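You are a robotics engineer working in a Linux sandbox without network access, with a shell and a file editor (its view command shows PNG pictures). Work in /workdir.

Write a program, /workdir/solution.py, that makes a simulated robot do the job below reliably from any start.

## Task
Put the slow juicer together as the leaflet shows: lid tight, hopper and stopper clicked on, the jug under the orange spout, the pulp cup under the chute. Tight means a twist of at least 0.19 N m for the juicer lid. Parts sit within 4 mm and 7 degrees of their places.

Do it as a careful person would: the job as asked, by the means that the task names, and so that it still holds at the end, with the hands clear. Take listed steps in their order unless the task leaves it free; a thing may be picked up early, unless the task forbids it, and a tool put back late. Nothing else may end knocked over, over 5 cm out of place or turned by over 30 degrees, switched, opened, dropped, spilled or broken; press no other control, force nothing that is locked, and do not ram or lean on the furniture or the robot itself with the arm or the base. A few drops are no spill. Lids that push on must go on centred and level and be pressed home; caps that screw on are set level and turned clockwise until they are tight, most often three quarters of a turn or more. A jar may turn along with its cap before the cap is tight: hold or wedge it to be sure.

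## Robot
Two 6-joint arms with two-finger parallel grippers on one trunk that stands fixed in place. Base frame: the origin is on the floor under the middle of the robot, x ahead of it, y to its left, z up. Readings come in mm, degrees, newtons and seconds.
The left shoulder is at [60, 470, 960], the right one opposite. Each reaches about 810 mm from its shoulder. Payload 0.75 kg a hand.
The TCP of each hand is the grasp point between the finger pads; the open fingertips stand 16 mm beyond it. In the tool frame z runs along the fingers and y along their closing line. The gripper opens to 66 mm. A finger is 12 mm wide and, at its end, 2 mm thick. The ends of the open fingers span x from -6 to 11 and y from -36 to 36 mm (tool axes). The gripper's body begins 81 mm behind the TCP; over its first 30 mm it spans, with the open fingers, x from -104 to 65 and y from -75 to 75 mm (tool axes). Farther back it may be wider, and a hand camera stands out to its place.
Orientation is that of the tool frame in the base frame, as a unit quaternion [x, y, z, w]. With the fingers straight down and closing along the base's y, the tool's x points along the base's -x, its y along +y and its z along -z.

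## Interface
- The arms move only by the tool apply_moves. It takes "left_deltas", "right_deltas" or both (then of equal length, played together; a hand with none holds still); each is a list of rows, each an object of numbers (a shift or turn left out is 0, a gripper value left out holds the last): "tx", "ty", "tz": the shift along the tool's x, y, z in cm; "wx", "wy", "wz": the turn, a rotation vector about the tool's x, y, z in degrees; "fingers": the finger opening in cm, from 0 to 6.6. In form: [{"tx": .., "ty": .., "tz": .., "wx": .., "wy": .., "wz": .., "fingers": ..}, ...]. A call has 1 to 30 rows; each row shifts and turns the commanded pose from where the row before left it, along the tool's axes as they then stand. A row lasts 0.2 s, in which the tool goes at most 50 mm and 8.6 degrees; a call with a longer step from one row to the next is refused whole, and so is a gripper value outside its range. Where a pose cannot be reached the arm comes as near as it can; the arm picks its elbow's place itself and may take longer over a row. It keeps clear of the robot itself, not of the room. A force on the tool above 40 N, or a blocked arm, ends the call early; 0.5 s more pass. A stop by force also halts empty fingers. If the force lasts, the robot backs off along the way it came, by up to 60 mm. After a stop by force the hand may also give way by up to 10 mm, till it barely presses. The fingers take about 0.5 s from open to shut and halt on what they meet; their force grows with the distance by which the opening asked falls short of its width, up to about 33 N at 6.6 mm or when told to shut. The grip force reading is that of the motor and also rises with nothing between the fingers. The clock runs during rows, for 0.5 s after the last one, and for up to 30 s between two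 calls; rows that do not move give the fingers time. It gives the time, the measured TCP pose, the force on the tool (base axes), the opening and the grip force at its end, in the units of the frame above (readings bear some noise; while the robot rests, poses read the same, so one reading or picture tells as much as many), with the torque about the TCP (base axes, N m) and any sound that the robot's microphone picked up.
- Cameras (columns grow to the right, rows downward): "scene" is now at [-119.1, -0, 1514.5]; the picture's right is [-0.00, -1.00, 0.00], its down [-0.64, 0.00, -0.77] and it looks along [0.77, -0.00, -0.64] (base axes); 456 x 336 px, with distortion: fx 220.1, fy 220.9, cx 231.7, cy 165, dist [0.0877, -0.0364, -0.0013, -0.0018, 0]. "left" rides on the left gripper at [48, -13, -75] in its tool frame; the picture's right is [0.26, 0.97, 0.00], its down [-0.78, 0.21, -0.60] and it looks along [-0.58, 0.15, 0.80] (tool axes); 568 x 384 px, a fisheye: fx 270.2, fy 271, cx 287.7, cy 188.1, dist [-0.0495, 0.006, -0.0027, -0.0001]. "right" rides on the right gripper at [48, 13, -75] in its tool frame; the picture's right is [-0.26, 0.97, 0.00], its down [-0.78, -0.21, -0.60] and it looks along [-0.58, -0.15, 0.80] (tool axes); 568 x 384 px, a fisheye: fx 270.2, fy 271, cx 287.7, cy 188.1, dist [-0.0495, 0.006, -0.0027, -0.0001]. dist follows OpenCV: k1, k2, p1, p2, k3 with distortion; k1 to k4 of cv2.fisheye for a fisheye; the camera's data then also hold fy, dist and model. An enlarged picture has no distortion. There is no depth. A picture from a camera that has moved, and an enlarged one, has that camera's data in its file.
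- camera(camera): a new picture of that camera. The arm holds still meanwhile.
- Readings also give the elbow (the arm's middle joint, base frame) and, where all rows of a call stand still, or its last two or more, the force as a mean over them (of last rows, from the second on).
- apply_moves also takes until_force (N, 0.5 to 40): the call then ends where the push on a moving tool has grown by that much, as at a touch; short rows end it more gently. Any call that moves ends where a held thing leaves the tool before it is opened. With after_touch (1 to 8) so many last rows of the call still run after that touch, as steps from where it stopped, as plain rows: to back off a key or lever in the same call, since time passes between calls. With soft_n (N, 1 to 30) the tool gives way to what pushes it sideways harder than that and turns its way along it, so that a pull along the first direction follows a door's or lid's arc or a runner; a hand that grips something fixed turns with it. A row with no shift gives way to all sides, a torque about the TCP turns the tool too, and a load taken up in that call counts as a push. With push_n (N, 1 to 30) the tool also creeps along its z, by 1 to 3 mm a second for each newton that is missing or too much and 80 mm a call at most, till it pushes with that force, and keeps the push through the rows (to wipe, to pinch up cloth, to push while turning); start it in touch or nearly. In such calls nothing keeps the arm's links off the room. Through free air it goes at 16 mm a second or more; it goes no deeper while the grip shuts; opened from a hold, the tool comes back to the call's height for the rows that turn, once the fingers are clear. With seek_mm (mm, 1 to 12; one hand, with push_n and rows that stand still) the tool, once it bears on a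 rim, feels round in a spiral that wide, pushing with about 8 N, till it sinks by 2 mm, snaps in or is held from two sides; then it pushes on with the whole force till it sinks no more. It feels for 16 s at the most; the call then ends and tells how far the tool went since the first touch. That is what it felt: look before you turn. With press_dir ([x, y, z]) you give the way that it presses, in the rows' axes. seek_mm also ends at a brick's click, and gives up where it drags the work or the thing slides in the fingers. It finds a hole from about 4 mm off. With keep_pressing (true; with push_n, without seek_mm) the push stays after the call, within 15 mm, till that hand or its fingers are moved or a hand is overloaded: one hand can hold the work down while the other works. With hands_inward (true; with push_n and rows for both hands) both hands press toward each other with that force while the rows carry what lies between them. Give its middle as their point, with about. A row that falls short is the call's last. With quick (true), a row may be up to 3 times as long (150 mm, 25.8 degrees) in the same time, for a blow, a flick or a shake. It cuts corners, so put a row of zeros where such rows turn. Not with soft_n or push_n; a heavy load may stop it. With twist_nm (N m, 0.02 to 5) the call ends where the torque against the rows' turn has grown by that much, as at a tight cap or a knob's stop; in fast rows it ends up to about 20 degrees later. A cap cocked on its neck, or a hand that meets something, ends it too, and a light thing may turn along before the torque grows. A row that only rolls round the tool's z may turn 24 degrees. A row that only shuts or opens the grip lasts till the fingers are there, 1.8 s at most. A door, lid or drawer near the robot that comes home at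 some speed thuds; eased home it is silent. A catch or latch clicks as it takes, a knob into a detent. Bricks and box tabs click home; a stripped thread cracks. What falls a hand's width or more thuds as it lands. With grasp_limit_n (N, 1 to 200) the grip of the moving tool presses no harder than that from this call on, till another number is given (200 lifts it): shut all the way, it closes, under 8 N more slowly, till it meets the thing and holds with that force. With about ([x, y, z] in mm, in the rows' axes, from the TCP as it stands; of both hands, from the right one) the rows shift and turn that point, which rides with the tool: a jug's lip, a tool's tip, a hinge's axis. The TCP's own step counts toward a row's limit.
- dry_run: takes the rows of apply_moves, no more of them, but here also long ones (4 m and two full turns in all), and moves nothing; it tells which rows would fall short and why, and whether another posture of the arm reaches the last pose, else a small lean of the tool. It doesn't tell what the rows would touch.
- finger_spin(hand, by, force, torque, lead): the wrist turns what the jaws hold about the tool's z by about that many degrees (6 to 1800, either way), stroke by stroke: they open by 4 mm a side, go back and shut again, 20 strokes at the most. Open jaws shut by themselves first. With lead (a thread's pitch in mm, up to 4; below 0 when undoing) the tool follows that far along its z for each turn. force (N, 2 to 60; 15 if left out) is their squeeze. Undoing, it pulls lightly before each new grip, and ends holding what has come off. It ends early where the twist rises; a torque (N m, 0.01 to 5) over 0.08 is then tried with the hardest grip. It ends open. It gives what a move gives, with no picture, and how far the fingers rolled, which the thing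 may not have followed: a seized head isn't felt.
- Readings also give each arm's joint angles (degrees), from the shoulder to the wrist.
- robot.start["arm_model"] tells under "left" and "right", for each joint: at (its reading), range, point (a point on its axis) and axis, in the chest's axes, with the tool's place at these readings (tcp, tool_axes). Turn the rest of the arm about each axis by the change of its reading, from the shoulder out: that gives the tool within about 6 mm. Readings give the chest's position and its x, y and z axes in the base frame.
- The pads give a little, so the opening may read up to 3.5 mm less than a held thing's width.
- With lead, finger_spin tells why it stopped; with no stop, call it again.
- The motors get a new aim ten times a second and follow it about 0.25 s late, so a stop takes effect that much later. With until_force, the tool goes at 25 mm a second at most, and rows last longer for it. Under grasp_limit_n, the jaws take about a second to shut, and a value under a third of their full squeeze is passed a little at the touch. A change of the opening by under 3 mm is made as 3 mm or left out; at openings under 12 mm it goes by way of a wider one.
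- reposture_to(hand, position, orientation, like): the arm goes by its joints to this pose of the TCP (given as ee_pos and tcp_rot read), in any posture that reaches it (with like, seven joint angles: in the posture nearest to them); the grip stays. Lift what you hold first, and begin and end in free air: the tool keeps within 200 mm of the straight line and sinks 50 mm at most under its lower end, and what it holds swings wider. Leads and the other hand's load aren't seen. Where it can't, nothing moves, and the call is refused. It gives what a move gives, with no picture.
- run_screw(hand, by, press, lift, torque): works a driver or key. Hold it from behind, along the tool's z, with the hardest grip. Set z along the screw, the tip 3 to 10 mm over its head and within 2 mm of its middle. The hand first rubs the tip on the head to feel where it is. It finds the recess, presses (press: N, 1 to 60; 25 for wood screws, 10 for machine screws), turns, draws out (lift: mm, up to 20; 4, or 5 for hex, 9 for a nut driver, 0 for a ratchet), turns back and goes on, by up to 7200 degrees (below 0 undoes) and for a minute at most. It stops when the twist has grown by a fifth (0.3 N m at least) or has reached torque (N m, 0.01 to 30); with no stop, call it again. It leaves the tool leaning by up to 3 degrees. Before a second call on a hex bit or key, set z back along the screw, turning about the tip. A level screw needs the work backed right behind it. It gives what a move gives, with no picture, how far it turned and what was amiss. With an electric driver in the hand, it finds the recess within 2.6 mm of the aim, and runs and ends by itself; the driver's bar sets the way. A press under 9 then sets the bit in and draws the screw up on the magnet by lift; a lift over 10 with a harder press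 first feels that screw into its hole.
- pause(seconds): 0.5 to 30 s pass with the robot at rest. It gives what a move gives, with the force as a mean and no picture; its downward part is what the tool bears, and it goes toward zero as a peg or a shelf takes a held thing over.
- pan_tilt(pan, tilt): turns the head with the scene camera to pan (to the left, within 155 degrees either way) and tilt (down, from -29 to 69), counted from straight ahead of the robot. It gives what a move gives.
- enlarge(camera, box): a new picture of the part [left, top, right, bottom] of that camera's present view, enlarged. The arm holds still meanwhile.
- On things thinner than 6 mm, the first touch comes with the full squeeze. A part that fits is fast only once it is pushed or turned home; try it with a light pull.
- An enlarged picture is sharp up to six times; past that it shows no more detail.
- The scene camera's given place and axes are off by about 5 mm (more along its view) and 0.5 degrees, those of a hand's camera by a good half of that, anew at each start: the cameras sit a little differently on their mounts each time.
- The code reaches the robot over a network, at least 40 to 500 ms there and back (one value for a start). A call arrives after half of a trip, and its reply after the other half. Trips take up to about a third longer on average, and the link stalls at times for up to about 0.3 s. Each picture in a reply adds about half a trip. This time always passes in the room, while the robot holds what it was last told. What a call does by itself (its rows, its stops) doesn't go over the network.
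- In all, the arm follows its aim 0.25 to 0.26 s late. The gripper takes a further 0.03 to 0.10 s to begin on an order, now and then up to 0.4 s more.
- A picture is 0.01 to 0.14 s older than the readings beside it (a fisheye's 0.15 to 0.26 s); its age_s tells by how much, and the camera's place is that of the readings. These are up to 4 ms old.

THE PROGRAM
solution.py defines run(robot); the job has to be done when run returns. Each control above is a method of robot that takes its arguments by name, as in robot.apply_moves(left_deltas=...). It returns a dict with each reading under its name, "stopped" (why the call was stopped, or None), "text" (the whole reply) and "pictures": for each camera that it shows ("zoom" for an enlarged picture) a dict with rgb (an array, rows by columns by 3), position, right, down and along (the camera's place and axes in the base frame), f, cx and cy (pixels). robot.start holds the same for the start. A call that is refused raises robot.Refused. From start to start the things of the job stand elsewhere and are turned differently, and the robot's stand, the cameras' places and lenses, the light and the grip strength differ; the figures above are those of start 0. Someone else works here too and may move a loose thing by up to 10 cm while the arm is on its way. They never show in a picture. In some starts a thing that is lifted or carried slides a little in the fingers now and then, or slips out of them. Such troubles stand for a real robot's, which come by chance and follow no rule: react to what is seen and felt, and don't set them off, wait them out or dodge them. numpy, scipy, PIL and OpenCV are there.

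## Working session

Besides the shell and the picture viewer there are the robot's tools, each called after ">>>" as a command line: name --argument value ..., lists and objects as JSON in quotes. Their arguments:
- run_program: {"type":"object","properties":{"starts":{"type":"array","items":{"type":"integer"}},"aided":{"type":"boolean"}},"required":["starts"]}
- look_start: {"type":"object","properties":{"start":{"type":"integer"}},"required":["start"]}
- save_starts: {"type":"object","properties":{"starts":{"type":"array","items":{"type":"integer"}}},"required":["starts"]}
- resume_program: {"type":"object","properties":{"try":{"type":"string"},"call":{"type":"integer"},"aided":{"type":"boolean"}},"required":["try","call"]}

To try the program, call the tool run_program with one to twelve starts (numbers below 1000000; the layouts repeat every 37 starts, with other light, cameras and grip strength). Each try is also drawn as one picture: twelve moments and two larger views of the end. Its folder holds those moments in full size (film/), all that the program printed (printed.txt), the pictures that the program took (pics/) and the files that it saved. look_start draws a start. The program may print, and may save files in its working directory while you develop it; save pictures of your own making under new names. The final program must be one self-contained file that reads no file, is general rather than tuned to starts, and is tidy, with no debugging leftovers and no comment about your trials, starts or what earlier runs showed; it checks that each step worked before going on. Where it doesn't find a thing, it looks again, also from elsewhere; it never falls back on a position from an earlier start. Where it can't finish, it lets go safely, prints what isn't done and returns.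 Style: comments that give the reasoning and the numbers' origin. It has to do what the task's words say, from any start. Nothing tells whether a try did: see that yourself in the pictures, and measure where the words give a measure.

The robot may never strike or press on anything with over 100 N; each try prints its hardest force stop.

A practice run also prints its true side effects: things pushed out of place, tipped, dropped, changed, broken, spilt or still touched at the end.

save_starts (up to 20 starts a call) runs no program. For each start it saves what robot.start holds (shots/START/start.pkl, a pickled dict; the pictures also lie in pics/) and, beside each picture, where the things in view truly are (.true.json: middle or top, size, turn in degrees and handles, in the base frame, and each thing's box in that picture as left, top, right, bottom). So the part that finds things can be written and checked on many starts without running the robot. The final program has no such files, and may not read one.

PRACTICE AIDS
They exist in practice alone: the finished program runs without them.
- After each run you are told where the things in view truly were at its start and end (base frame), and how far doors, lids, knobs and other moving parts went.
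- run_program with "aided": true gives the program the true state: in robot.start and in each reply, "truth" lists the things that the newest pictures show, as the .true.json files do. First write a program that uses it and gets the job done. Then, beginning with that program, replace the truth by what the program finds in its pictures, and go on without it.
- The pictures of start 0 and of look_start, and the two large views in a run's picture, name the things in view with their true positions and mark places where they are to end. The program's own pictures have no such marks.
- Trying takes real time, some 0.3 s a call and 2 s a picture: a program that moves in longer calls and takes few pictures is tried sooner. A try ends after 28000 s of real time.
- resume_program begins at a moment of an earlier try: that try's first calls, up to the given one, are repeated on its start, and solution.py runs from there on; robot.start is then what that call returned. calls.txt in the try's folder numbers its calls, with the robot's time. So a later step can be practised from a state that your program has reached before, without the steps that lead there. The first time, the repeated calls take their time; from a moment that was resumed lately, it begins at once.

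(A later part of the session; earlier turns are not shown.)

```bash
cd /workdir && cat src/g_job.py
```

```text
from src.f_moves import *
# ----------------------------------------------------------------------------
# The job
# ----------------------------------------------------------------------------

# How the two parts that click are pressed: the opening of the fingers, the point of the tool that bears, and the pitch.
# The shut tips bear on the stopper's cap. The open fingers wedge in the hopper's rim, so that it is pressed evenly.
PRESSES = {"stopper": (0, np.array([3.6, 0, 16]), 20), "hopper": (66, np.array([11, 0, -4.0]), 35)}
TRIES = 7  # for each step


def nearest(arms, M):
    return min(arms, key=lambda arm: norm(arm.shoulder - M[:3, 3]))


class Job(Hands):
    def __init__(self, robot):
        super().__init__(robot)
        self.fast = set()  # the parts that have clicked or are tight
        self.passed = set()  # the parts that were seen to be in their places
        self.tries = dict.fromkeys(PARTS, 0)
        self.setbacks = Trouble, robot.Refused, ValueError  # the last from a fit or a plan that has nothing to go on

    def seat(self, name):
        """Where a part belongs; while its base is not yet in place, where it will belong."""
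        part = PARTS[name]
        there = part.base == "motor" or self.sits(part.base, 8, 8)
        return (self.things[part.base].pose if there else self.seat(part.base)) @ pose(p=part.seat)

    def sits(self, name, above=0.0, within=2.5):
        """Whether the part is at its place, or up to so many mm above it. The job allows 4 mm and 7 degrees."""
        part, body = PARTS[name], self.things[name]
        if not (body.known and self.things["motor"].known):
            return False
        off = inv(self.seat(name)) @ body.pose
        turned = abs(wrap(yaw(off), part.period)) if part.period else 0
        return norm(off[:3, 3] - np.clip(off[2, 3], 0, above) * UP) < within and max(lean(off), turned) < 1.8 * within

    def placed(self, name):
        """A part must first be brought well within the limit; after that it is left alone while it is within it."""
        strict = min((2.8 if PARTS[name].lead else 2.2) + 0.4 * self.tries[name], 3.6)
        return self.sits(name, PARTS[name].proud, 3.9 if name in self.passed else strict)

    def done(self, name):
        return name in self.passed and self.placed(name) and (name in self.fast or not PARTS[name].proud)

    def survey(self):
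        """A part that was lost over its place and is nowhere on the table may have fallen into that place."""
        lost = dict(self.planner.lost)
        super().survey()
        for name in self.missing():
            if name in lost and name in PARTS and norm((self.seat(name)[:3, 3] - lost[name])[:2]) < 40:
                self.rest(*self.arms)
                seat, cameras = self.seat(name), [self.eyes.head] + [arm.camera for arm in self.arms]
                guesses = [(shifted(seat, mm * UP), six(3, 4)) for mm in np.arange(0, PARTS[name].lead + 8, 8)]
                Search(self.eyes, [self.eyes.zoom(camera, seat[:3, 3], 260) for camera in cameras]).find(name, guesses)

    def idle(self, arm):
        return self.arms[arm is self.arms[0]]

    def arms_for(self, name):
        """The arms that may put a part in its place. The stopper needs the left one to hold the bowl."""
        return self.arms[1:] if name == "stopper" else self.arms

    def way_to_seat(self, name, start=None, bound=60):
        """The best way to bring a part to its place from where it is, or from another pose."""
        start = self.things[name].pose if start is None else start
        wish = (lambda holds: trespass(holds, -1, 70)) if name == "stopper" else None  # room for the left hand
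        return self.planner.best(self.arms_for(name), name, start, self.seat(name), True, wish, bound=bound)

    def spots(self, name, arms, lying=False):
        return self.planner.spots(name, arms, [(SHAPES[other], self.seat(other)) for other in ("cup", "jug")], lying)

    def stand_plan(self, name, bound):
        """The best transfer, and its goal, that stands a part at a free spot from where it can go to its place."""
        start, best = self.things[name].pose, None
        for spot in self.spots(name, [nearest(self.arms, start), nearest(self.arms_for(name), self.seat(name))])[:50]:
            for turn in (0, 45, -45, 90, -90, 180) if PARTS[name].period else (0,):
                goal = spot @ spin(turn + yaw(start))
                second = self.way_to_seat(name, goal, bound)
                rest = second.cost if second else 40  # if the seat is still out of reach, a further move may help
                first = rest < bound and self.planner.best(self.arms, name, start, goal, False, bound=bound - rest)
                if first:
                    best, bound = (first, goal), first.cost + rest - 0.5
            if bound < 4:
                break
        return best

    def lay_plan(self, name, bound):
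        """The same for a part that lies so that it cannot be stood up: it is first laid where and how it can."""
        body, best = self.things[name], None
        tilt = min(lying_tilts(body.shape), key=lambda tilt: abs(tilt - lean(body.pose)))
        spots = self.spots(name, [nearest(self.arms, body.pose)], lying=True)
        for spot, way in itertools.product(spots[:20:2], range(0, 360, 45)):
            goal = rested(self.things["board"], body.shape, spin(way) @ hinge(1, tilt), spot[None, :3, 3])[0]
            second = self.planner.best(self.arms, name, goal, spot, False, bound=bound)
            first = second and self.planner.best(self.arms, name, body.pose, goal, False, bound=bound - second.cost)
            if first:
                best, bound = (first, goal), first.cost + second.cost - 0.5
        return best

    def shift(self, name, bound=70):
        """Moves a part to a better spot. Tells whether there was one that costs less than `bound`."""
        plan = self.stand_plan(name, bound) or (lean(self.things[name].pose) > 30 and self.lay_plan(name, bound))
        if plan:
            way, goal = plan
            self.pick(way.arm, name, way.grasp)
            self.set_down(way.arm, goal @ spin(way.turn))
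            self.rest(way.arm)
            if self.missing():
                self.survey()
        return bool(plan)

    def neighbours(self, name, M, within):
        """The loose parts that are so near this one when it is at M, the nearest first."""
        P = apply(M, SHAPES[name].skin(8))
        gaps = {other: body.shape.dist(apply(inv(body.pose), P)).min() for other, body in self.things.items()
                if other in PARTS and other != name and body.known and body.parent is None and not self.placed(other)}
        return [other for other in sorted(gaps, key=gaps.get) if gaps[other] < within]

    def steady_bowl(self):
        """The bowl only stands on the motor and tips when its spout is pressed, so the left hand holds its far rim."""
        def wish(holds):
            return np.where(apply(holds, PAD[None])[..., 0, 1] > 35, trespass(holds, 1, 0), np.inf)

        arm, bowl = self.arms[0], self.things["bowl"]
        way = self.planner.transfer(arm, "bowl", bowl.pose, bowl.pose, False, wish)
        if way is None:
            raise Trouble("the bowl cannot be held")
        self.take_hold(arm, "bowl", way.grasp)
        self.steadied = bowl
        bowl.shake(SWAY)

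    def release_bowl(self):
        arm, bowl, self.steadied = self.arms[0], self.steadied, None
        arm.relax()
        bowl.shake(SWAY)
        bowl.settle(pose(p=PARTS["bowl"].seat) @ spin(yaw(bowl.relative)), [0.6, 0.6, 0.5, 0.4, 0.4, 20])
        self.let_go(arm, PARTS["bowl"].width, UP)
        self.look(self.arms[1], apply(bowl.pose, bowl.shape.middle))

    def over_seat(self, body, turn, mm):
        """The tool's pose that has a held part so many mm above its place."""
        return self.seat(body.name) @ pose(p=mm * UP) @ spin(turn) @ inv(body.relative)

    def bring(self, arm, name, turn):
        """Carries a held part to just above its place."""
        high, low = (self.over_seat(arm.held, turn, PARTS[name].lead + mm) for mm in (28, 10))
        aside = self.way_round(name, self.seat(name))
        self.travel(arm, high if aside is None else shifted(high, aside))
        if aside is not None:
            self.move(arm, arm.line(shifted(low, aside), low), 10)

    def insert(self, arm, name, turn):
        """Lowers the part that the hand holds above its place into it, and lets it go."""
        part, body = PARTS[name], self.things[name]

        def at(mm):
            return self.over_seat(body, turn + twist, mm)

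        def foot():
            return body.relative[:3, 3]

        body.shake(six(1, 2), PAD)
        self.look(arm, body.pose[:3, 3], aside=True)
        # The auger stays on top of its six-sided shaft, 19 mm high, until its socket is turned to fit; from then
        # on it slides home by itself. Any other part that catches on an edge is twisted to and fro.
        end = part.drop + part.proud
        sweep = [*range(5, 31, 5), 20, 10, *range(0, -31, -5)]
        twists, enough = (sweep, 16) if name == "auger" else ((3, -3, 0), end + 3)
        for attempt in range(5):
            if body.support < FAINT or self.neighbours(name, self.seat(name), 8):
                raise Trouble(f"the {name} or its place is not as it was")
            twist = 0
            self.need_room(arm, at(end + 3), part.base)
            self.enter(arm, at, foot, part.lead)
            if part.lead:
                height = self.lower(arm, at, foot(), end)
                for twist in twists if enough < height < 30 else ():
                    height = self.lower(arm, at, foot(), end, 4)
                    if height <= enough:
                        break
                arm.relax()
            body.shake(six(1, 2), PAD)
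            self.look(arm, body.pose[:3, 3], aside=True)
            if self.sits(name, enough - 1, 3.5 if part.lead else 1.6 + 0.4 * attempt):
                break
        else:
            raise Trouble(f"the {name} does not go in")
        self.let_go(arm, part.width, UP)
        self.verify(arm, name)

    def verify(self, arm, name):
        """Looks whether a part that was let go is at its place; if so, it is reckoned as one with what carries it."""
        part, body, base = PARTS[name], self.things[name], self.things[PARTS[name].base]
        rest = pose(p=part.seat + (name not in self.fast) * part.proud * UP)
        body.ride(base if part.lead else None)
        fall = body.local[2, 3] - rest[2, 3] if part.lead else 0
        if part.lead:
            body.local = shifted(body.local, -fall * UP)
            body.shake([1, 1, 2, 2, 2, 1])
            base.shake([1.5, 1.5, 0.1, 0.1, 0.1, 1.5] if part.base == "jug" else [0.4, 0.4, 0.1, 0.1, 0.1, 0.7])
        views = self.look(arm, apply(body.pose, body.shape.middle), aside=True)
        if body.known and (fall > 5 or body.support < 0.5):  # it may have stuck on its way down
            self.eyes.refit(views, body, [1.5, 1.5, 3 + abs(fall) / 2, 4, 4, 4])
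        if not self.placed(name) or body.support < FAINT:
            if body.known:
                body.ride(None)
            raise Trouble(f"the {name} does not sit right")
        self.passed.add(name)
        if part.lead:
            body.settle(rest @ spin(yaw(body.relative)), [0.6, 0.6, 0.5, 0.4, 0.4, 20])

    def click(self, arm, name):
        """Presses a part that sits loosely, ever harder, until it is heard to snap home. That takes about 20 N."""
        body, (opening, point, pitch) = self.things[name], PRESSES[name]

        def at(mm):
            top = apply(body.pose, body.shape.box[1] * UP) + mm * UP
            heading = np.degrees(np.arctan2(*(top - arm.shoulder)[1::-1]))
            return pose(p=top) @ spin(heading) @ hinge(1, 180 - pitch) @ pose(p=-point)

        while pitch < 60 and not arm.reading_for(at(35), 5)[1]:
            pitch += 5
        arm.grip(opening)
        self.travel(arm, at(35))
        for _ in range(3):  # pressed askew, it only cocks; let go, it stands straight again
            self.look(arm, body.pose[:3, 3], aside=True)
            if not self.sits(name, PARTS[name].proud, 4):
                break
            self.enter(arm, at, lambda: point, 1)
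            for force in range(3, 34, 5):
                # The finger follows what gives under it, but not so far that it may have slid off.
                aim = arm.pressing(at(-min(arm.miss(at(0), point)[2], 10)), point, -force * UP)
                cut = arm.snapped or arm.run([aim], 5, touching=True)
                if cut or arm.snapped or norm(arm.miss(at(0), point)[:3] / (6, 6, 14)) > 1:
                    break
            if arm.snapped:
                self.fast.add(name)
            self.draw_back(arm, UP)
            if arm.snapped:
                break
        self.verify(arm, name)
        if name not in self.fast:
            raise Trouble(f"the {name} did not click")

    def tighten(self):
        """Turns the lid clockwise, stroke by stroke, until it is down and has stopped the hand twice running."""
        lid = self.things["lid"]
        self.rest(*self.arms)
        (_, hold, swing), arm = min(((self.planner.stroke(arm), arm) for arm in self.arms), key=lambda o: o[0][0])
        if hold is None:
            raise Trouble("the lid cannot be turned")
        heading, turned, squeeze, cut, tight = yaw(lid.pose), 0, 14, None, False

        def at(angle, mm=0.0):
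            return pose(p=lid.pose[:3, 3] + mm * UP) @ spin(heading - angle) @ hold

        self.travel(arm, at(0, 40))
        self.look(arm, lid.pose[:3, 3], aside=True)
        self.move(arm, arm.line(at(0)), 12)
        while not tight and turned < 600:
            self.look(arm, lid.pose[:3, 3], aside=True)
            self.move(arm, [arm.steer(at(0), PAD, 0.8)], 8)
            arm.grip(0, 6, grasp_limit_n=squeeze)
            seated, stopped = self.sits("lid", within=1.5), bool(cut)
            cut = arm.run(arm.line(*[at(a, -a / 45) for a in np.arange(15, swing + 1, 15)], step=22), 25,
                          touching=True, twist_nm=0.24)
            angle = wrap(heading - yaw(arm.pose @ inv(hold)))
            turned += angle
            tight = seated and stopped and bool(cut) and angle < 25
            squeeze += 5 * (seated and not cut)
            LOG('   turn',round(turned),cut and cut[:60],arm.miss(at(angle),PAD),arm.reply[arm.side+'_torque'])
            arm.relax()
            arm.grip(66, 3, grasp_limit_n=200)
            lid.local = shifted(lid.relative, -min(angle / 45, max(lid.relative[2, 3] - PARTS["lid"].seat[2], 0)) * UP)
            self.belief.x[lid.slot] = 0
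            lid.shake([0.5, 0.5, 1.5, 0.3, 0.3, 0])
            self.things["bowl"].shake([0.4, 0.4, 0.1, 0.2, 0.2, 1.5])
            self.move(arm, arm.line(*[at(a) for a in np.linspace(angle, 0, 7)[1:]], step=25), 30)
        self.draw_back(arm, UP)
        if tight:
            self.fast.add("lid")
        self.verify(arm, "lid")
        if not tight:
            raise Trouble("the lid does not get tight")

    def make_way(self, name):
        """Clears a part and its place, and shifts it or its neighbours until there is a fair way to bring it there."""
        part = self.things[name]
        riders = [other for other, body in self.things.items() if body.parent is part]
        for other in riders + self.neighbours(name, self.seat(name), 8):
            if not self.shift(other):
                raise Trouble(f"there is no way to move the {other}")
        way = self.way_to_seat(name)
        for _ in range(3):
            if way and (way.cost < 14 or not self.shift(name, way.cost - 4)):
                break
            if not (way or self.shift(name) or any(map(self.shift, self.neighbours(name, part.pose, 70)))):
                break
            way = self.way_to_seat(name)
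        if way is None:
            raise Trouble(f"there is no way to bring the {name} to its place")
        return way

    def fit(self, name):
        """Does what is still to do of one step of the leaflet."""
        (left, right), loose = self.arms, not self.placed(name)
        left.snapped = right.snapped = False
        if loose:
            self.fast.discard(name)
            self.passed.discard(name)
            way = self.make_way(name)
            self.pick(way.arm, name, way.grasp)
            self.bring(way.arm, name, way.turn)
        if name == "stopper":
            self.steady_bowl()
        if loose:
            self.insert(way.arm, name, way.turn)
        elif name not in self.passed:
            self.verify(nearest(self.arms, self.seat(name)), name)
        if name == "stopper":
            self.click(right, name)
            self.release_bowl()
        elif name == "hopper":
            arm = nearest(self.arms, self.seat(name))
            self.rest(self.idle(arm))
            self.click(arm, name)
        elif name == "lid":
            self.tighten()

    def put_away(self, arm):
        """Sets down what the hand holds: at a free spot, or else where it came from."""
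        body = arm.held
        points, obstacles = hand_points(PARTS[body.name].width + 12), self.planner.obstacles(arm)
        for spot in self.spots(body.name, [arm])[:40]:
            goals = spot @ spin(TURNS)
            (q, fine), above = (arm.reading_for(shifted(goals, mm * UP) @ inv(body.relative), 3) for mm in (0, 40))
            fine &= above[1] & (self.planner.clearance(arm, q, points, obstacles) > 4)
            cost = np.where(fine, strain(q), np.inf)
            if cost.min() < 8:
                return self.set_down(arm, goals[cost.argmin()])
        self.planner.lost.clear()  # nothing stood there a moment ago
        self.set_down(arm, arm.taken_from)

    def recover(self):
        """Empties both hands without dropping anything, and draws them back."""
        for arm in sorted(self.arms, key=lambda arm: not arm.held):
            try:
                if arm.held:
                    self.lift_clear(arm)
                    self.put_away(arm)
                elif self.steadied and arm is self.arms[0]:
                    self.release_bowl()
                elif np.abs(arm.q - self.home(arm)).max() > 3:
                    arm.relax()
                    self.let_go(arm, arm.opening, UP)
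                self.rest(arm)
            except self.setbacks as trouble:
                print(f"While clearing the hands: {trouble}.")

    def next_step(self):
        """The first step that is to be done. One that has had all its tries is passed if its part is nearly right."""
        for name, part in PARTS.items():
            given_up = self.tries[name] >= TRIES and self.sits(name, part.proud, 4 if part.lead else 10)
            if not (self.done(name) or given_up or part.under in self.passed):
                return name
        return None

    def assemble(self):
        checked, troubles = False, 0
        while troubles < 24:
            try:
                if any(arm.held for arm in self.arms):
                    raise Trouble("a hand is not empty")
                if self.missing() or not (self.next_step() or checked):
                    self.survey()
                    checked = True
                name = self.next_step()
                if name is None or self.tries[name] >= TRIES:
                    break
                self.tries[name] += 1
                if not (self.things[name].known and self.things["motor"].known):
                    raise Trouble(f"the {name if self.things['motor'].known else 'motor'} is not to be found")
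                checked = False
                self.fit(name)
                self.rest(*self.arms)
            except self.setbacks as trouble:
                print(f"Trying again: {trouble}.")
                troubles += 1
                self.recover()
        self.recover()
        undone = [name for name in PARTS if not self.done(name)]
        print("Not done: " + ", ".join(undone) + "." if undone else "The juicer is put together.")


def run(robot):
    Job(robot).assemble()
```

```bash
cd /workdir && cat src/b_parts.py src/d_find.py
```

```text
from src.a_geo import *
# ----------------------------------------------------------------------------
# The things. Each has its origin under the middle of its foot, z up its axis and
# x, y as the robot's when it is turned as the leaflet shows. The sizes were
# measured by fitting these outlines to close-up pictures (good to about 0.3 mm).
# ----------------------------------------------------------------------------

C = "crease"
TABLE = 745  # the height of the table's top


def post(azimuth, half_width):
    """One of the four uprights of the cage."""
    return Hull(apply(spin(azimuth), block((51.2, 54.2), (-half_width, half_width), (7.5, 50)).corners))


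SHAPES = {
    "board": Shape(block((-170, 170), (-400, 400), (0, 12), 1.5, creases=True)),
    "motor": Shape(Lathe([(0, 0), (64, 0), (67.8, 4), (68.1, 14, C), (62, 117, C), (61.8, 123), (61, 124.2),
                          (0, 124.2)]),
                   block((-14.7, 14.7), (-14.7, 14.7), (122, 134.4), 2.5),
                   Lathe([(0, 130), (6, 130), (6, 157.3), (2.8, 162, C), (0, 162)])),
    "cup": Shape(Lathe([(0, 0), (31, 0), (32.9, 1.3), (35.9, 100, C), (33.9, 100, C), (30.8, 3), (0, 3)])),
    "jug": Shape(Lathe([(0, 0), (36.7, 0, C), (40.1, 92, C), (37.9, 92, C), (34.5, 3), (0, 3)], clear=True),
                 Wire([(-41, 0, 76.4), (-57.3, 0, 76), (-62, 0, 73.5), (-65.3, 0, 67.2), (-64.7, 0, 34.3),
                       (-62.2, 0, 27.2), (-56.7, 0, 22.8), (-39, 0, 21)], 5)),
    "sieve": Shape(Lathe([(0, 0), (15, 0), (26.5, 8.8), (34, 20.5), (42.3, 20.5), (42.3, 29.7, C), (32.4, 29.9, C),
                          (32.4, 20.5, C), (25.5, 9.5), (14.5, 1.5), (0, 1.5)])),
    "bowl": Shape(Lathe([(16, 0), (59.6, 0, C), (60.1, 78, C), (56.4, 78, C), (56.6, 6), (16, 6)], clear=True),
                  Lathe([(59.8, 60), (61.1, 60), (61.1, 63.2), (59.8, 63.2)]),
                  block((-15.4, 15.4), (59.6, 103.5), (0.4, 23.2), 2.5),
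                  block((-7.7, 7.7), (-95.8, -59.5), (0.2, 15.4), 2),
                  Lathe([(6.8, 0), (11.1, 0), (11.2, 21.5, C), (6.8, 21.8, C)], at=(0, -105, 0))),
    "stopper": Shape(Lathe([(0, 0), (4.5, 0), (6.3, 2), (6.3, 11.5), (12, 11.5), (12, 25.8), (10.6, 28, C), (0, 28)])),
    "cage": Shape(Lathe([(50.4, 50), (54.8, 50.3), (54.8, 61.8, C), (50.3, 62, C)]),
                  Lathe([(50.4, 0), (54.5, 0), (54.6, 7.5, C), (50.3, 7.9, C)]),
                  post(-45, 4), post(135, 4), post(45, 3.5), post(-135, 3.5)),
    "strainer": Shape(Lathe([(33.1, 0), (35.8, 0), (36.7, 7.3), (47, 57), (48, 63.3), (54.5, 63.3), (54.5, 68),
                             (45.8, 68, C), (44.4, 55.5), (34.5, 7.3)])),
    "auger": Shape(Lathe([(0, 0), (29.5, 0), (31.4, 20), (26.3, 39.7), (19.3, 51.2), (8.3, 60), (8.4, 72.6),
                          (7, 75, C), (0, 75)])),
    "lid": Shape(Lathe([(61.5, 0), (64.1, 0), (64.3, 14.4), (62.5, 16.6, C), (27.5, 16.6), (24.3, 18.5, C),
                        (24.2, 74, C), (20.5, 74, C), (20.5, 13), (61.5, 13)])),
    "hopper": Shape(Lathe([(25, 0), (29.2, 0), (29.3, 13.1), (33.2, 15), (47.1, 37.8), (47.2, 50, C), (43.9, 50, C),
                           (44, 39), (30.5, 16.9, C), (21.3, 16.9, C), (21.3, 14), (25, 14)])),
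    "pusher": Shape(Lathe([(0, 0), (17.5, 0), (19.6, 2), (19.4, 52), (26.7, 52), (26.9, 56.3, C), (12.6, 59.8, C),
                           (12, 92), (14.9, 94.8), (12.9, 101, C), (0, 101)])),
}


# Mean colours in the terms of View.tones (lightness, blueness, greenness), less that of the board.
# The plainest come first: they are looked for in this order, and what is found explains its edges away.
COLOURS = {"motor": (-0.4, 0.5, -0.15), "lid": (-0.6, 0.75, -0.15), "cup": (-0.9, 0.6, -0.15),
           "sieve": (-0.6, 0.7, -0.2), "strainer": (-0.8, 0.35, -0.15), "pusher": (-0.95, 0.3, -0.2),
           "hopper": (0, 0.4, -0.15), "auger": (-0.75, -0.45, -0.1), "cage": (0.05, 0.35, -0.15),
           "bowl": (-0.25, 0.25, -0.15), "jug": (-0.25, 0.2, -0.15), "stopper": (-0.45, 0.35, 1.1)}
ORANGE = (-0.6, -1.3, 0)  # the last solid of the jug, the bowl and the cage, which shows how they are turned


def finger_shape(side):
    """One finger in the tool frame, with y counted from the middle of its tip's inner face."""
    def slices(*rows):
        return Hull([(x, side * y, z) for z, xs, ys in rows for x in xs for y in ys])

    return Shape(slices((16, (-1.2, 8.4), (0.1, 1.6)), (-38, (-20, 19.2), (5.1, 25.2))),
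                 slices((-34, (-19, 19), (4.7, 24)), (-47, (-24, 27), (5, 27)), (-58, (-24, 27), (5, 27)),
                        (-60, (-17, 18), (3, 27)), (-82, (-17, 18), (3, 27))))


FINGERS = {side: finger_shape(side) for side in (1, -1)}
# The rail, the wrist, the housing on the tool's -x side and the hand camera on its +x side.
HAND = Shape(block((-26, 26), (-76, 76), (-113, -81)), block((-32, 32), (-32, 32), (-225, -100)),
             block((-104, -26), (-26, 26), (-142, -81)), block((26, 66), (-28, 28), (-102, -72)))

# The beam that bears the shoulders, with the margin that the robot keeps from it (mapped by dry_run).
BEAM = Shape(block((-200, 192), (-700, 700), (0, 846), 15))

# A thing that has gone missing may be anywhere in this disc round its old place: 100 mm off, and as large as the lid.
HAZE = Shape(Hull(np.vstack([ring(170, z, 90)[0] for z in (TABLE, TABLE + 115)])))

# The leaflet stands behind the board; this is the room kept free for it, in the board's frame.
LEAFLET = Shape(Hull([(x, y, z) for x, z in ((195, 0), (420, 0), (270, 290), (330, 290)) for y in (-240, 260)]))


@dataclass
class Part:
    """How a part is held and where it belongs."""

    base: str        # the thing that it goes onto or beside
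    seat: tuple      # where its foot belongs, in the frame of that thing
    lead: float      # how far it goes down from the first rim that it must pass
    radius: float    # it is pinched by its wall at this radius (0: it is taken round its middle) ...
    height: float    # ... and height,
    width: float     # where it is this thick
    taper: float = 0.0   # and leans outward by so many degrees
    period: float = 0.0  # after how many degrees it looks the same again (0: it is round)
    drop: float = 0.0    # how far it is let fall where the fingers cannot follow it
    proud: float = 0.0   # how far above its seat it stays until it is screwed or pressed home
    under: str = ""      # once this other part is in place, it cannot be taken up again


# In the leaflet's order. The places of the cup and the jug are scaled from its view from above.
PARTS = {
    "cup": Part("motor", (0, 110, 0), 0, 34.6, 88, 2, taper=1.8),
    "jug": Part("motor", (0, -114, 0), 0, 38.7, 80, 2.2, taper=2.1, period=360, under="bowl"),
    "sieve": Part("jug", (0, 0, 71.5), 21, 37.4, 28.5, 10, drop=3, under="bowl"),
    "bowl": Part("motor", (0, 0, 125), 38, 58.3, 69, 3.7, period=360, under="stopper"),
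    "stopper": Part("bowl", (0, -105, 10.3), 11.5, 0, 21, 24, proud=1),
    "cage": Part("bowl", (0, 0, 8), 70, 52.6, 58, 4.5, period=180, drop=23, under="strainer"),
    "strainer": Part("bowl", (0, 0, 8), 70, 50.2, 66, 8.7, drop=14, under="auger"),
    "auger": Part("bowl", (0, 0, 10.2), 68, 0, 68, 16.7, under="lid"),
    "lid": Part("bowl", (0, 0, 64), 14, 0, 50, 48.5, proud=7, under="hopper"),
    "hopper": Part("lid", (0, 0, 60), 14, 45.6, 44, 3.3, proud=1, under="pusher"),
    "pusher": Part("hopper", (0, 0, -35), 52, 0, 92, 26.5),
}
from src.d_eyes import *
# ----------------------------------------------------------------------------
# Finding things anywhere on the table: each is tried at every place, and in
# every way that it can rest, for edges of its outline beside its colour.
# ----------------------------------------------------------------------------

def grid(xs, ys, step):
    return np.stack(np.meshgrid(np.arange(*xs, step), np.arange(*ys, step), [0.0]), -1).reshape(-1, 3)


def ground(board, P):
    """The height of what lies under the points: the board or the table."""
    on = np.all(np.abs(apply(inv(board.pose), P)[..., :2]) < board.shape.box[1, :2], -1)
    return board.pose[2, 3] + on * board.shape.box[1, 2]


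def lying_tilts(shape):
    """The tilts at which a round thing lies on one straight stretch of its outline without falling over."""
    rz = np.vstack([s.rz for s in shape.solids if isinstance(s, Lathe) and not s.at.any()])
    rim = rz[ConvexHull(rz).vertices]
    along, middle = np.roll(rim, -1, 0) - rim, np.array([0, shape.middle[2]]) - rim
    under = np.sum(middle * unit(along), 1)
    tilts = np.degrees(np.arctan2(along[:, 1], along[:, 0]))
    return [t for t in tilts[(under > -3) & (under < norm(along) + 3) & (norm(along) > 6)] if t > 30]


def rested(board, shape, attitude, places):
    """Poses of a shape in this attitude, let down with its middle over each of the places."""
    P, places = apply(attitude, shape.skin(5) - shape.middle * UP), places * [1, 1, 0]
    low = P[ConvexHull(P).vertices]
    low = low[low[:, 2] < low[:, 2].min() + 13]
    poses = np.tile(attitude @ pose(p=-shape.middle * UP), (len(places), 1, 1))
    poses[:, :3, 3] += places + (ground(board, places[:, None] + low) - low[:, 2]).max(1)[:, None] * UP
    return poses


class Search:
    SURE = 0.5  # the share of its edges that a thing must show; where it truly is, it shows 0.6 to 0.9

    def __init__(self, eyes, views, around=None, within=np.inf):
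        """A search all over the table or within so many mm of a point. A narrow one is made on a finer grid."""
        self.eyes, self.views, self.board = eyes, views, eyes.things["board"]
        self.around, self.within, self.fine = around, within, within < 30

    def wood(self, view):
        """The board's colour in this picture, which stands for the light and the camera's cast."""
        uv = view.project(apply(self.board.pose, grid((-150, 151), (-380, 381), 20)))
        tones = view.sample(uv[None])[0][view.shows(uv)]
        return np.median(tones if len(tones) > 20 else view.tones.reshape(-1, 3), 0)

    def unexplained(self, view, name):
        """How near each pixel is to this thing's colour; 0 where something known is."""
        like = view.likeness(self.wood(view) + COLOURS[name])
        for shape, M, _ in self.eyes.screens(view, self.board):
            for solid in shape.solids:
                P = apply(M, solid.skin(25))
                uv = view.project(P[(P - view.pose[:3, 3]) @ view.pose[:3, 2] > 0])
                if len(uv):
                    outline = cv2.convexHull(np.int32(np.clip(uv, -2000, 4000).round()))
                    cv2.fillConvexPoly(like, outline, 0)
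                    cv2.polylines(like, [outline], True, 0, 5)
        return like

    def scores(self, shape, poses, maps):
        """How well the pictures agree with each of these poses, which differ in place only."""
        total, cells = np.zeros(len(poses)), np.unique(poses[:, :2, 3] // 160, axis=0, return_inverse=True)[1].ravel()
        for cell, (view, edges) in itertools.product(range(cells.max() + 1), zip(self.views, maps)):
            k = np.nonzero(cells == cell)[0]
            M = poses[k].mean(0)
            X, N = visible_edges(view, shape, M, spacing=8)
            if len(X):
                uv = view.project(apply(poses[k], X))
                score = view.agreement(edges, uv, view.across(apply(M, X), N @ M[:3, :3].T)[1])
                total[k] += np.where(view.shows(uv).mean(1) > 0.6, np.maximum(score, 0), 0)
        return total

    def peaks(self, shape, poses, scores, count):
        """The best poses that are not in a known thing's place, nor near a better one."""
        out = []
        for k in np.argsort(-scores)[:1000]:
            P = apply(poses[k], shape.skin(12))
            taken = any(b.shape.dist(apply(inv(b.pose), P)).min() < -3 or norm(b.pose[:3, 3] - poses[k][:3, 3]) < 25
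                        for b in self.eyes.things.values() if b.known and b is not self.board)
            apart = np.sort([norm(apply(M, shape.skin(12)) - P).max() for M in out] + [1e3, 1e3])
            if not taken and (apart[0] > 10 if self.fine else apart[0] > 25 and apart[1] > 130):
                out.append(poses[k])
                LOG2('        score',scores[k].round(2),poses[k][:3,3].round())
                if len(out) == count:
                    break
        return out

    def board_guess(self):
        """The board is yellower than the table. That counts only where wood shows on both sides of its outline."""
        view, places, sides = self.views[0], grid((300, 750), (-300, 300), 4) + (TABLE + 12) * UP, []
        wood = view.likeness(np.median(view.sample(view.project(places)[None])[0], 0))
        image = np.dstack([wood, view.tones[..., 2]])
        corners = self.board.shape.box[1] * np.array([(-1, -1, 0), (1, -1, 0), (1, 1, 0), (-1, 1, 0)])
        for a, b in zip(corners, np.roll(corners, -1, 0)):
            X, outward = places[:, None] + spaced(a, b, norm(b - a) / 40), np.cross(unit(b - a), UP)
            inner, outer = (view.sample(view.project(X + mm * outward), image).T for mm in (-8, 8))
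            sides.append(np.mean(np.minimum(inner[0], outer[0]) * np.tanh((inner[1] - outer[1]) / 0.08), 0))
        both_ways = np.maximum(sides[0] + sides[2], 0) * np.maximum(sides[1] + sides[3], 0)
        return pose(p=places[both_ways.argmax()] - 12 * UP)

    def guesses(self, name):
        """Poses of a thing with their sd: standing ones first, then those that lean on the board's edge or lie."""
        if name == "board":
            yield self.board_guess(), [8, 8, 0.3, 0.1, 0.1, 1]
            return
        shape = Shape(*[s for s in SHAPES[name].solids if isinstance(s, Lathe) and not s.at.any()])
        middle = self.board.pose[:3, 3] if self.around is None else self.around
        places = grid((-24, 25), (-24, 25), 2) if self.fine else grid((-230, 280), (-600, 601), 5)
        places = places[norm(places) <= self.within] + middle * [1, 1, 0]
        places = places[LEAFLET.dist(apply(inv(self.board.pose), places + (TABLE + 10) * UP)) > 10]
        maps, fill, P = [], 0, places + (TABLE + 12 + 0.8 * shape.middle[2]) * UP
        for view in self.views:
            view.follow()
            like, uv = self.unexplained(view, name), view.project(P)
            maps.append(view.edge_maps(4) * cv2.dilate(np.minimum(2 * like, 1), np.ones((7, 7))))
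            blobs = cv2.GaussianBlur(like, (0, 0), 0.2 * shape.reach)
            fill = fill + view.sample(uv[None], blobs)[0, :, 0] * view.shows(uv)
        poses = rested(self.board, shape, np.eye(4), places)
        poses = poses[poses[:, 2, 3] < ground(self.board, places) + 1]
        standing = self.peaks(shape, poses, self.scores(shape, poses, maps), 3)
        for M in standing[:1]:
            yield self.turned(name, M), [5, 5, 0.3, 0.3, 0.3, 3]
        near, foot = places[np.argsort(-fill)[:900]], shape.solids[-1].rz[1, 0]
        for tilts, sd in (((11, 15, 20), [7, 7, 0.5, 4, 4, 4]), (lying_tilts(shape), [5, 5, 1.5, 4, 4, 8])):
            sets = []
            for tilt, way in itertools.product(tilts, range(0, 360, 20)):
                poses = rested(self.board, shape, spin(way) @ hinge(1, tilt) @ spin(-way), near)
                if tilt < 30:  # leaning, it has one side of its foot on the table and the other over the board
                    low, high = (apply(poses, apply(spin(way), (s * foot, 0, 0))[None])[:, 0] for s in (1, -1))
                    poses = poses[(low[:, 2] < TABLE + 4) & (ground(self.board, high) > TABLE + 6)]
                if len(poses) and (tilt < 175 or way == 0):
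                    sets.append(poses)
            if sets:
                scores = np.concatenate([self.scores(shape, poses, maps) for poses in sets])
                for M in self.peaks(shape, np.vstack(sets), scores, 3):
                    yield self.turned(name, M), sd
        for M in standing[1:]:
            yield self.turned(name, M), [5, 5, 0.3, 0.3, 0.3, 3]

    def turned(self, name, M):
        """The pose turned about its axis so that the part's orange piece lies on the most orange."""
        if name not in PARTS or not PARTS[name].period:
            return M
        poses = M @ spin(wrap(np.arange(0, PARTS[name].period, 2), PARTS[name].period))
        P, total = apply(poses, SHAPES[name].solids[-1].skin(5)), 0
        if PARTS[name].period == 180:
            P = np.concatenate([P, apply(poses @ spin(180), SHAPES[name].solids[-1].skin(5))], 1)
        for view in self.views:
            uv = view.project(P)
            orange = cv2.GaussianBlur(view.likeness(self.wood(view) + ORANGE), (0, 0), 2)
            total = total + (view.sample(uv, orange)[..., 0] * view.shows(uv)).mean(1)
        return poses[np.argmax(total)]

    def find(self, name, guesses=None):
        """Fits each guess to the pictures, and keeps the best if enough of its edges are there."""
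        body, belief = self.eyes.things[name], self.eyes.belief

        def result(bonus=0.0):
            """From one side a standing thing may look like a tilted one, so that has to fit better."""
            merit = body.support + bonus - np.interp(lean(body.pose), (4, 8, 40), (0, 0.04, 0.12))
            return merit, body.support, body.local, belief.x, belief.cov

        before, best = (belief.x, belief.cov), result(0.02) if self.fine else None
        body.forget()
        for M, sd in guesses or self.guesses(name):
            belief.x, belief.cov = before[0].copy(), before[1].copy()
            body.put(M, six(0, 0))
            P = apply(M, body.shape.skin(8))
            body.shake(sd, P[P[:, 2] < P[:, 2].min() + 1].mean(0))  # it stays on the ground where it touches
            points = self.eyes.register(self.views, [body]).get(body, 0)
            LOG2('     ',name,apply(M,body.shape.middle*UP).round(),round(lean(M)),'->',apply(body.pose,body.shape.middle*UP).round(),round(lean(body.pose)),points,round(body.support,2))
            shown = points > 12 and body.support > (FAINT if name == "board" else self.SURE)
            if shown and (not best or result()[0] > best[0]):
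                best = result()
            body.local, (belief.x, belief.cov) = None, before
            if best and best[0] > self.SURE + (0.25 if self.fine else 0.15):
                break
        if best:
            body.support, body.local, belief.x, belief.cov = best[1:]
        return body.known
```

```bash
cd /workdir && cat src/d_eyes.py; cat solution.py; cat ed.py; cat src/z_log.py; cat off.py; cat lg.sh
```

```text
from src.c_arm import *
# ----------------------------------------------------------------------------
# Looking: the believed edges of everything in view are drawn onto the picture's.
# ----------------------------------------------------------------------------

FAINT = 0.25  # a thing with fewer of its edges confirmed is not where it is believed to be


def visible_edges(view, shape, M, screens=(), spacing=4.5):
    """Points and across-directions (in the shape's frame) of the edges that the view should show of a shape at M."""
    eye, middle = view.pose[:3, 3], apply(M, shape.middle)
    local_eye, scale = apply(inv(M), eye), view.lens["f"] / max(norm(middle - eye), 60)
    none = np.zeros((0, 3)), np.zeros((0, 3))
    off_axis = np.arccos(np.clip(unit(middle - eye) @ view.pose[:3, 2], -1, 1))
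    if off_axis - np.arcsin(min(1, shape.reach / norm(middle - eye))) > view.half_angle:
        return none
    X, N, outline, which = shape.edges(local_eye, np.clip(spacing / scale, 1, min(9, shape.reach / 8)))
    keep = np.nonzero(view.shows(view.project(apply(M, X))))[0]
    keep = keep[~shape.hides((X + 0.3 * N * outline[:, None])[keep], local_eye, which=which[keep])]
    for screen, S, grow in screens:
        if len(keep):
            keep = keep[~screen.hides(apply(inv(S) @ M, X[keep]), apply(inv(S), eye), grow)]
    return (X[keep], N[keep]) if len(keep) > 5 else none


def pixel_rates(view, X, about):
    """Pixels of the points X, and how a twist about a point moves them: (6, n, 2)."""
    uv = view.project(X)
    steps = [np.eye(3)[k] + 0 * X for k in range(3)] + [np.radians(np.cross(np.eye(3)[k], X - about)) for k in range(3)]
    return uv, np.array([view.project(X + step) - uv for step in steps])


class Eyes:
    def __init__(self, robot, belief, arms, things):
        self.robot, self.belief, self.arms, self.things = robot, belief, arms, things
        self.head = Body(belief, "scene")
        self.wide = {arm.side: View(robot.start["pictures"][arm.side]) for arm in arms}
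        for arm in arms:
            self.wide[arm.side].mount(arm.camera, self.wide[arm.side].pose)
        self.dice = np.random.default_rng(0)

    def aim_head(self, tilt):
        self.robot.pan_tilt(pan=0, tilt=tilt)
        self.head.put(self.picture(self.head).pose, six(9, 0.6))

    def picture(self, camera):
        view = View(self.robot.camera(camera=camera.name)["pictures"][camera.name])
        self.wide[camera.name] = view.mount(camera, view.pose)
        if camera.parent:  # the arm may have crept since it was read
            camera.parent.q = camera.parent.angles(view.pose @ inv(camera.local))
        return view

    def zoom(self, camera, point, field):
        """An enlarged picture, about `field` mm wide round a point."""
        wide, arm = self.wide[camera.name], camera.parent
        wide.follow()
        width = np.clip(field * wide.lens["f"] / norm(point - wide.pose[:3, 3]), wide.size[0] / 6, wide.size[0] / 2)
        half = width / 2 * (np.ones(2) if arm else wide.size / wide.size[0])
        uv = np.clip(wide.project(point), half, wide.size - half)
        reply = self.robot.enlarge(camera=camera.name, box=[float(b) for b in (*(uv - half), *(uv + half))])
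        return View(reply["pictures"]["zoom"]).mount(camera, arm.tool(arm.q) @ camera.local if arm else camera.local)

    def panorama(self):
        """The table in one picture, pieced together from enlarged ones. It is taken bare of the arms."""
        def matrix(lens):
            return (np.array([[lens["f"], 0, lens["cx"]], [0, lens["f"], lens["cy"]], [0, 0, 1]])
                    @ [lens["right"], lens["down"], lens["along"]])

        lens = {key: self.wide["scene"].lens[key] for key in ("position", "right", "down", "along")}
        lens.update(f=800, cx=700, cy=340)
        total = np.zeros((540, 1400, 4), np.float32)
        for x, y in itertools.product((370, 680), (-540, -180, 180, 540)):
            tile = self.zoom(self.head, np.array([x, y, TABLE + 40]), 520)
            fade = np.outer(*[np.hanning(n) for n in tile.size[::-1]])[..., None]  # a seam would look like an edge
            total += cv2.warpPerspective(np.float32(np.dstack([tile.lens["rgb"] * fade, fade])),
                                         matrix(lens) @ np.linalg.inv(matrix(tile.lens)), total.shape[1::-1])
        lens["rgb"] = total[..., :3] / np.maximum(total[..., 3:], 1e-9)
        return View({**lens, "bare": True}).mount(self.head, self.head.local)

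    def arms_in(self, view):
        return [] if "bare" in view.lens else self.arms

    def screens(self, view, but=None):
        """All that may hide something in this view, each with the margin that its edges are given."""
        out = [(b.shape, b.pose, -0.4 if b.name == "board" else 1.5)
               for b in self.things.values() if b.known and b is not but]
        for arm in self.arms_in(view):
            out += [(f.shape, f.pose, 1.5) for f in arm.fingers.values() if f is not but]
            if view.camera is not arm.camera:
                out += [(HAND, arm.pose, 3), (arm.limbs(), np.eye(4), 5)]
        return out

    def sights(self, views, only=None):
        """The edges that each view should show of each body."""
        out = []
        for view in views:
            view.follow()
            fingers = [f for arm in self.arms_in(view) for f in arm.fingers.values()]
            for body in only or fingers + [b for b in self.things.values() if b.known]:
                # Only the wedge of a finger is modelled closely enough to measure by, and not at an enlarged close-up.
                if body.name == "finger" and body.parent is view.camera.parent and "dist" not in view.lens:
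                    continue
                X, N = visible_edges(view, body.shape, body.pose, self.screens(view, body))
                keep = X[:, 2] > -30 if body.name == "finger" else slice(None)
                if len(X[keep]):
                    out.append((view, body, X[keep], N[keep]))
        return out

    def leeway(self, group):
        """How far these sights of one view may be off together: their twist's rows and spread, and its sd in pixels."""
        view, lead = max(group, key=lambda s: len(s[2]))[:2]
        view.follow()
        about = apply(lead.pose, lead.shape.middle)
        rows = carry(-about) @ (lead.motion() - view.camera.motion())
        value, axes = np.linalg.eigh(rows @ self.belief.cov @ rows.T)
        spread = axes * np.sqrt(np.maximum(value, 0))
        X = np.vstack([apply(b.pose, X) for _, b, X, _ in group])
        N = np.vstack([N @ b.pose[:3, :3].T for _, b, _, N in group])
        X, N = X[::len(X) // 350 + 1], N[::len(X) // 350 + 1]
        d = view.across(X, N)[1]
        sd = np.median(norm(np.einsum("knc,nc,kj->nj", pixel_rates(view, X, about)[1], d, spread)))
        return X, d, about, rows, spread, sd

    def home_in(self, view, sights):
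        """Tries guesses drawn from the belief, so that the fine fit starts within a few pixels of the edges.

        Things that can only be off together are tried together, and those with the most edges first.
        """
        mine, variance = sorted((s for s in sights if s[0] is view), key=lambda s: -len(s[2])), np.diag(self.belief.cov)
        own = [s for s in mine if s[1].name == "finger" and s[1].parent is view.camera.parent]
        hands = [[s for s in mine if s[1].parent is arm] for arm in self.arms if arm is not view.camera.parent]
        firm = [s for s in mine if s[1].parent not in self.arms and np.all(variance[s[1].slot][:5] < six(150, 1)[:5])]
        for group in [own, firm, *hands] + [[s] for s in mine if s[1].name != "finger"]:
            points = sum(len(s[2]) for s in group)
            if points < 25:
                continue
            X, d, about, rows, spread, sd = self.leeway(group)
            if sd < 2.5 or (group is not own and points < 8 * sd and all(s[1].name == "finger" for s in group)):
                continue
            centre = np.zeros(6)
            for count, share in ((int(np.clip(100 * sd ** 2, 1000, 6000)), 1.4), (600, 0.3), (300, 0.1)):
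                twist = spread @ centre
                uv, rates = pixel_rates(view, about + twist[:3] + (X - about) @ rot(twist[3:]).T, about + twist[:3])
                draws = np.vstack([np.zeros(6), share * self.dice.standard_normal((count, 6))])
                shifts = ((draws @ spread.T) @ rates.reshape(6, -1)).reshape(len(draws), -1, 2)
                score = view.agreement(view.edge_maps(4 if sd * share > 4 else 2), uv + shifts, d)
                centre = centre + draws[np.argmax(score - 0.004 * norm(centre + draws) ** 2)]
            self.belief.tell(rows, spread @ centre, six(0.7, 0.3))

    def register(self, views, only=None):
        """Updates the belief by these pictures. Tells, for each thing they should show, how many edge points it had."""
        belief = self.belief
        prior, cov = belief.x.copy(), belief.cov.copy()
        sights = self.sights(views, only)
        for view in views:
            self.home_in(view, sights)
        vague = {sight[:2] for sight in sights if self.leeway([sight])[-1] > 4}
        belief.cov, doubted = cov, set()
        for reach in (8, 6, 5, 4, 3, 3, 2.5):
            if reach in (8, 4):
                sights = [sight for sight in self.sights(views, only) if sight[:2] not in vague]
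            H, g, hits = np.zeros(cov.shape), np.zeros(len(cov)), {}
            for view, body, X, N in sights:
                view.follow()
                M = body.pose
                about = apply(M, X.mean(0))
                info, pull, hit = edge_pull(view, apply(M, X), N @ M[:3, :3].T, about, reach)
                hits.setdefault(body, []).append(hit)
                if body not in doubted:
                    # However many points agree, the shapes and the lens are only this good.
                    slop = six(1.5, 0.3) if body.name == "board" else six(0.15, 0.15)
                    damp = np.linalg.inv(np.eye(6) + info @ np.diag(slop ** 2))
                    rows = carry(-about) @ (body.motion() - view.camera.motion())
                    H, g = H + rows.T @ damp @ info @ rows, g + rows.T @ damp @ pull
            hits = {body: np.concatenate(h) for body, h in hits.items()}
            if reach <= 4:
                doubted = {body for body, h in hits.items() if h.mean() < FAINT}
            inverse = np.linalg.inv(np.eye(len(cov)) + H @ cov)
            belief.x = prior + cov @ inverse @ (g + H @ (belief.x - prior))
        belief.cov = (cov @ inverse + (cov @ inverse).T) / 2
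        for body, h in hits.items():
            body.support = h.mean()
        return {body: len(h) for body, h in hits.items()}

    def refit(self, views, body, sd, about=None):
        """Fits a thing afresh from a wider doubt, and keeps that only if it explains the pictures clearly better."""
        before = self.belief.x.copy(), self.belief.cov.copy(), body.support
        body.shake(sd, about)
        self.register(views, [body] + [b for b in self.things.values() if b.known and b.parent is body])
        if body.support < max(before[2] + 0.08, 0.45):
            self.belief.x, self.belief.cov, body.support = before


def edge_pull(view, X, N, about, reach):
    """Normal equations for the twist about a point that lays these edges on the picture's, and which are met."""
    miss, scale, sure = view.match(X, N, reach)
    weight = sure / (1 + (miss * scale / (0.35 * reach)) ** 2) ** 2 / ((0.7 / scale) ** 2 + 0.2 ** 2) / 3
    J = np.c_[N, np.radians(np.cross(X - about, N))]
    return J.T @ (J * weight[:, None]), J.T @ (weight * miss), sure * (np.abs(miss) < 0.3 + 1 / scale)
import os, sys
os.environ['OMP_NUM_THREADS']=os.environ['OPENBLAS_NUM_THREADS']='1'
sys.path.insert(0,'/workdir')
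from trace_job import *
def run(robot):
    main(robot,troubles=9)
def sub(path,*pairs):
    s=open('/workdir/src/'+path+'.py' if '.' not in path else path).read()
    for a,b in zip(pairs[::2],pairs[1::2]):
        assert s.count(a)==1,(s.count(a),a[:70])
        s=s.replace(a,b)
    open('/workdir/src/'+path+'.py' if '.' not in path else path,'w').write(s)
def redo(path,name,new):
    "replace the def of this name (method or function)"
    import re
    p='/workdir/src/'+path+'.py'; s=open(p).read()
    m=re.search(r'^( *)def '+name+r'\(',s,re.M); ind=m.group(1)
    e=re.compile(r'^(?: {0,%d})\S'%len(ind),re.M).search(s,s.index('\n',m.start())+1)
    end=e.start() if e else len(s); tail=s[m.start():end]; blank=tail[len(tail.rstrip('\n')):]
    s=s[:m.start()]+(new.strip('\n')+blank if new.strip() else '')+s[end:]
    open(p,'w').write(s)
import os
STATE={'file':None,'depth':0,'n':lambda:0,'two':bool(os.environ.get('D'))}
def LOG(*a):
    if STATE['file']:
        with open(STATE['file'],'a') as f: print(f"[{STATE['n']():4d}]"+' '*STATE['depth'],*a,file=f)
    else: print(*a)
def LOG2(*a):
    if STATE['two']: LOG(*a)

def LOG3(arm,reply):
    import numpy as np
    arm.reply=reply; arm.force=np.array(reply[arm.side+"_wrist_force"])
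"offline: load a checkpoint without a robot"
from trace_job import *
class Dummy:
    start={}; Refused=RuntimeError
def ck(path): return load(Dummy(),path)
f () 
{ 
    awk -v a=$2 -v b=$3 '{n=substr($0,2,4)+0} n>=a&&n<=b' runs/$1/log.txt | grep -v -E "^\[....\] +(enter|let_go|verify|plan .* None)" | sed 's/| true c-motor/|/; s/est-true//' | cut -c1-135
}
```

```bash
cd /workdir && cp -r src tmp/src_044 && cat trace_job.py | head -120; grep -h reposture runs/023*/calls.txt | head -3; grep -n -i "insert stopper\|insert('stopper\|insert.*stopper" runs/044_start56/log.txt runs/044_start64/log.txt
```

```text
"""Practice only: logs the steps of a job to log.txt and saves checkpoints."""
import functools, traceback
from harness import *
from src.g_job import *
import src.z_log as Z, src.g_job as G, src.f_moves as F, src.d_find as DF, src.e_plan as EP
def short(a):
    if isinstance(a,G.Arm): return a.side
    if isinstance(a,np.ndarray): return str((a[:3,3] if a.shape==(4,4) else a).round(0)) if a.size<17 else '..'
    if callable(a): return ''
    if isinstance(a,list): return '['+','.join(map(short,a))+']'
    if isinstance(a,float): return f'{a:.1f}'
    return str(a)
def hook(cls,name,after=None,quiet=False):
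    f=getattr(cls,name)
    @functools.wraps(f)
    def g(self,*a,**k):
        if not quiet: LOG(name,*map(short,a),k or '')
        Z.STATE['depth']+=1
        try: out=f(self,*a,**k)
        except Exception as e:
            if not getattr(e,'told',0): e.told=1; LOG('!!',repr(e))
            raise
        finally: Z.STATE['depth']-=1
        if after: after(self,out,*a)
        return out
    setattr(cls,name,g)
def off(J,n):
    p=PARTS[n]
    if not (J.things[n].known and J.things[p.base].known): return '?'
    o=inv(J.seat(n))@J.things[n].pose
    s=f'off {o[:3,3].round(1)} lean {lean(o):.1f} yaw {yaw(o):.0f} sup {J.things[n].support:.2f}/{J.things[p.base].support:.2f}'
    T=J.robot.truth
    if n in T and 'motor' in T:
        t=T[n]; s+=f' | true c-motor {(np.array(t["centre"])-T["motor"]["centre"]).round(1)[:2]} foot {t["foot_top_z"][0]} tilt {t["tilt"]}'
    return s
def trace(J,pics=True,keep_=True):
    Z.STATE.update(file='log.txt',n=lambda:J.robot.n)
    os.environ['KEEP']='1' if keep_ else '0'
    if pics: spy(J)
    J.robot.arms=J.arms
    def surveyed(J,out):
        for n,b in J.things.items(): LOG('  ',(err(J,n) or f'{n} {b.pose[:3,3].round()} lean {lean(b.pose):.0f} sup {b.support:.2f}') if b.known else n+' MISSING')
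    def looked(J,out,arm,*a):
        cur=getattr(J,'cur',None)
        if getattr(J,'cur2',None): cur=J.cur2
        if arm.held: cur=arm.held.name
        if cur and J.things[cur].known: LOG('  look',cur,off(J,cur) if norm((J.things[cur].pose-J.seat(cur))[:2,3])<20 else err(J,cur) or f'sup {J.things[cur].support:.2f}')
        else: LOG('  look',cur)
    hook(G.Job,'survey',surveyed); hook(G.Job,'look',looked,True)
    for n in 'shift steady_bowl insert verify click tighten recover pick enter let_go set_down put_away'.split(): hook(G.Job,n)
    hook(G.Job,'take_hold',lambda J,o,arm,*a:LOG('  held',state(arm)),True)
    hook(G.Job,'lower',lambda J,o,arm,*a:LOG('  lowered to',round(o,1),'of',a[2],'F',arm.force),True)
    hook(G.Job,'check',lambda J,o,*a:o and LOG('  GONE',[(b.name,round(float(b.support),2)) for b in o]),True)
    hook(EP.Planner,'best',lambda P,o,*a:Z.STATE['depth']==0 and LOG('  plan',a[1],o and f'{o.arm.side} cost {o.cost:.1f} turn {o.turn} pad {apply(o.grasp,PAD).round()} lean {180-lean(o.grasp):.0f}'),True)
    hook(DF.Search,'find',lambda S,o,n,*a:len(S.views)==2 and LOG('  refind',n,o),True)
    shift=G.Job.shift
    def shift2(J,name,*a):
        J.cur2=name
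        try: return shift(J,name,*a)
        finally: J.cur2=None
    G.Job.shift=shift2
    fit=G.Job.fit
    def fit2(J,name):
        J.cur=name; J.tries[name]-=1; save(J,f'{J.robot.n:04d}_{name}'); J.tries[name]+=1
        LOG('== FIT',name,'t',J.robot.last.get('t'),'cpu',round(time.process_time()),time.strftime('%H:%M:%S')); 
        if name==getattr(G,'STOP',None): raise SystemExit
        fit(J,name)
    G.Job.fit=fit2
def main(robot,resume=None,stop=None,exp=None,troubles=4,**k):
    G.STOP=stop
    J=load(robot,resume) if resume else G.Job(Tap(robot))
    trace(J,**k)
    said=[]
    def say(t):
        LOG('PRINT',t); said.append(t)
        if len(said)<=troubles or not t.startswith(('Trying','While')): print(t[:110])
        if len(said)==troubles and t.startswith(('Trying','While')): raise SystemExit
    G.print=F.print=say
    try:
        if exp:
            if not resume: J.survey()
            exp(J)
        else: J.assemble()
    except SystemExit: pass
    except Exception:
        LOG(traceback.format_exc()); print(traceback.format_exc()[-300:])
    LOG('END t',J.robot.last.get('t'),'cpu',round(time.process_time()),time.strftime('%H:%M:%S'))
4 15.4 s reposture_to
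5 16.4 s reposture_to
6 17.5 s reposture_to
runs/044_start56/log.txt:144:[ 333] insert right stopper -75 
runs/044_start64/log.txt:159:[ 346] insert right stopper -30 
```

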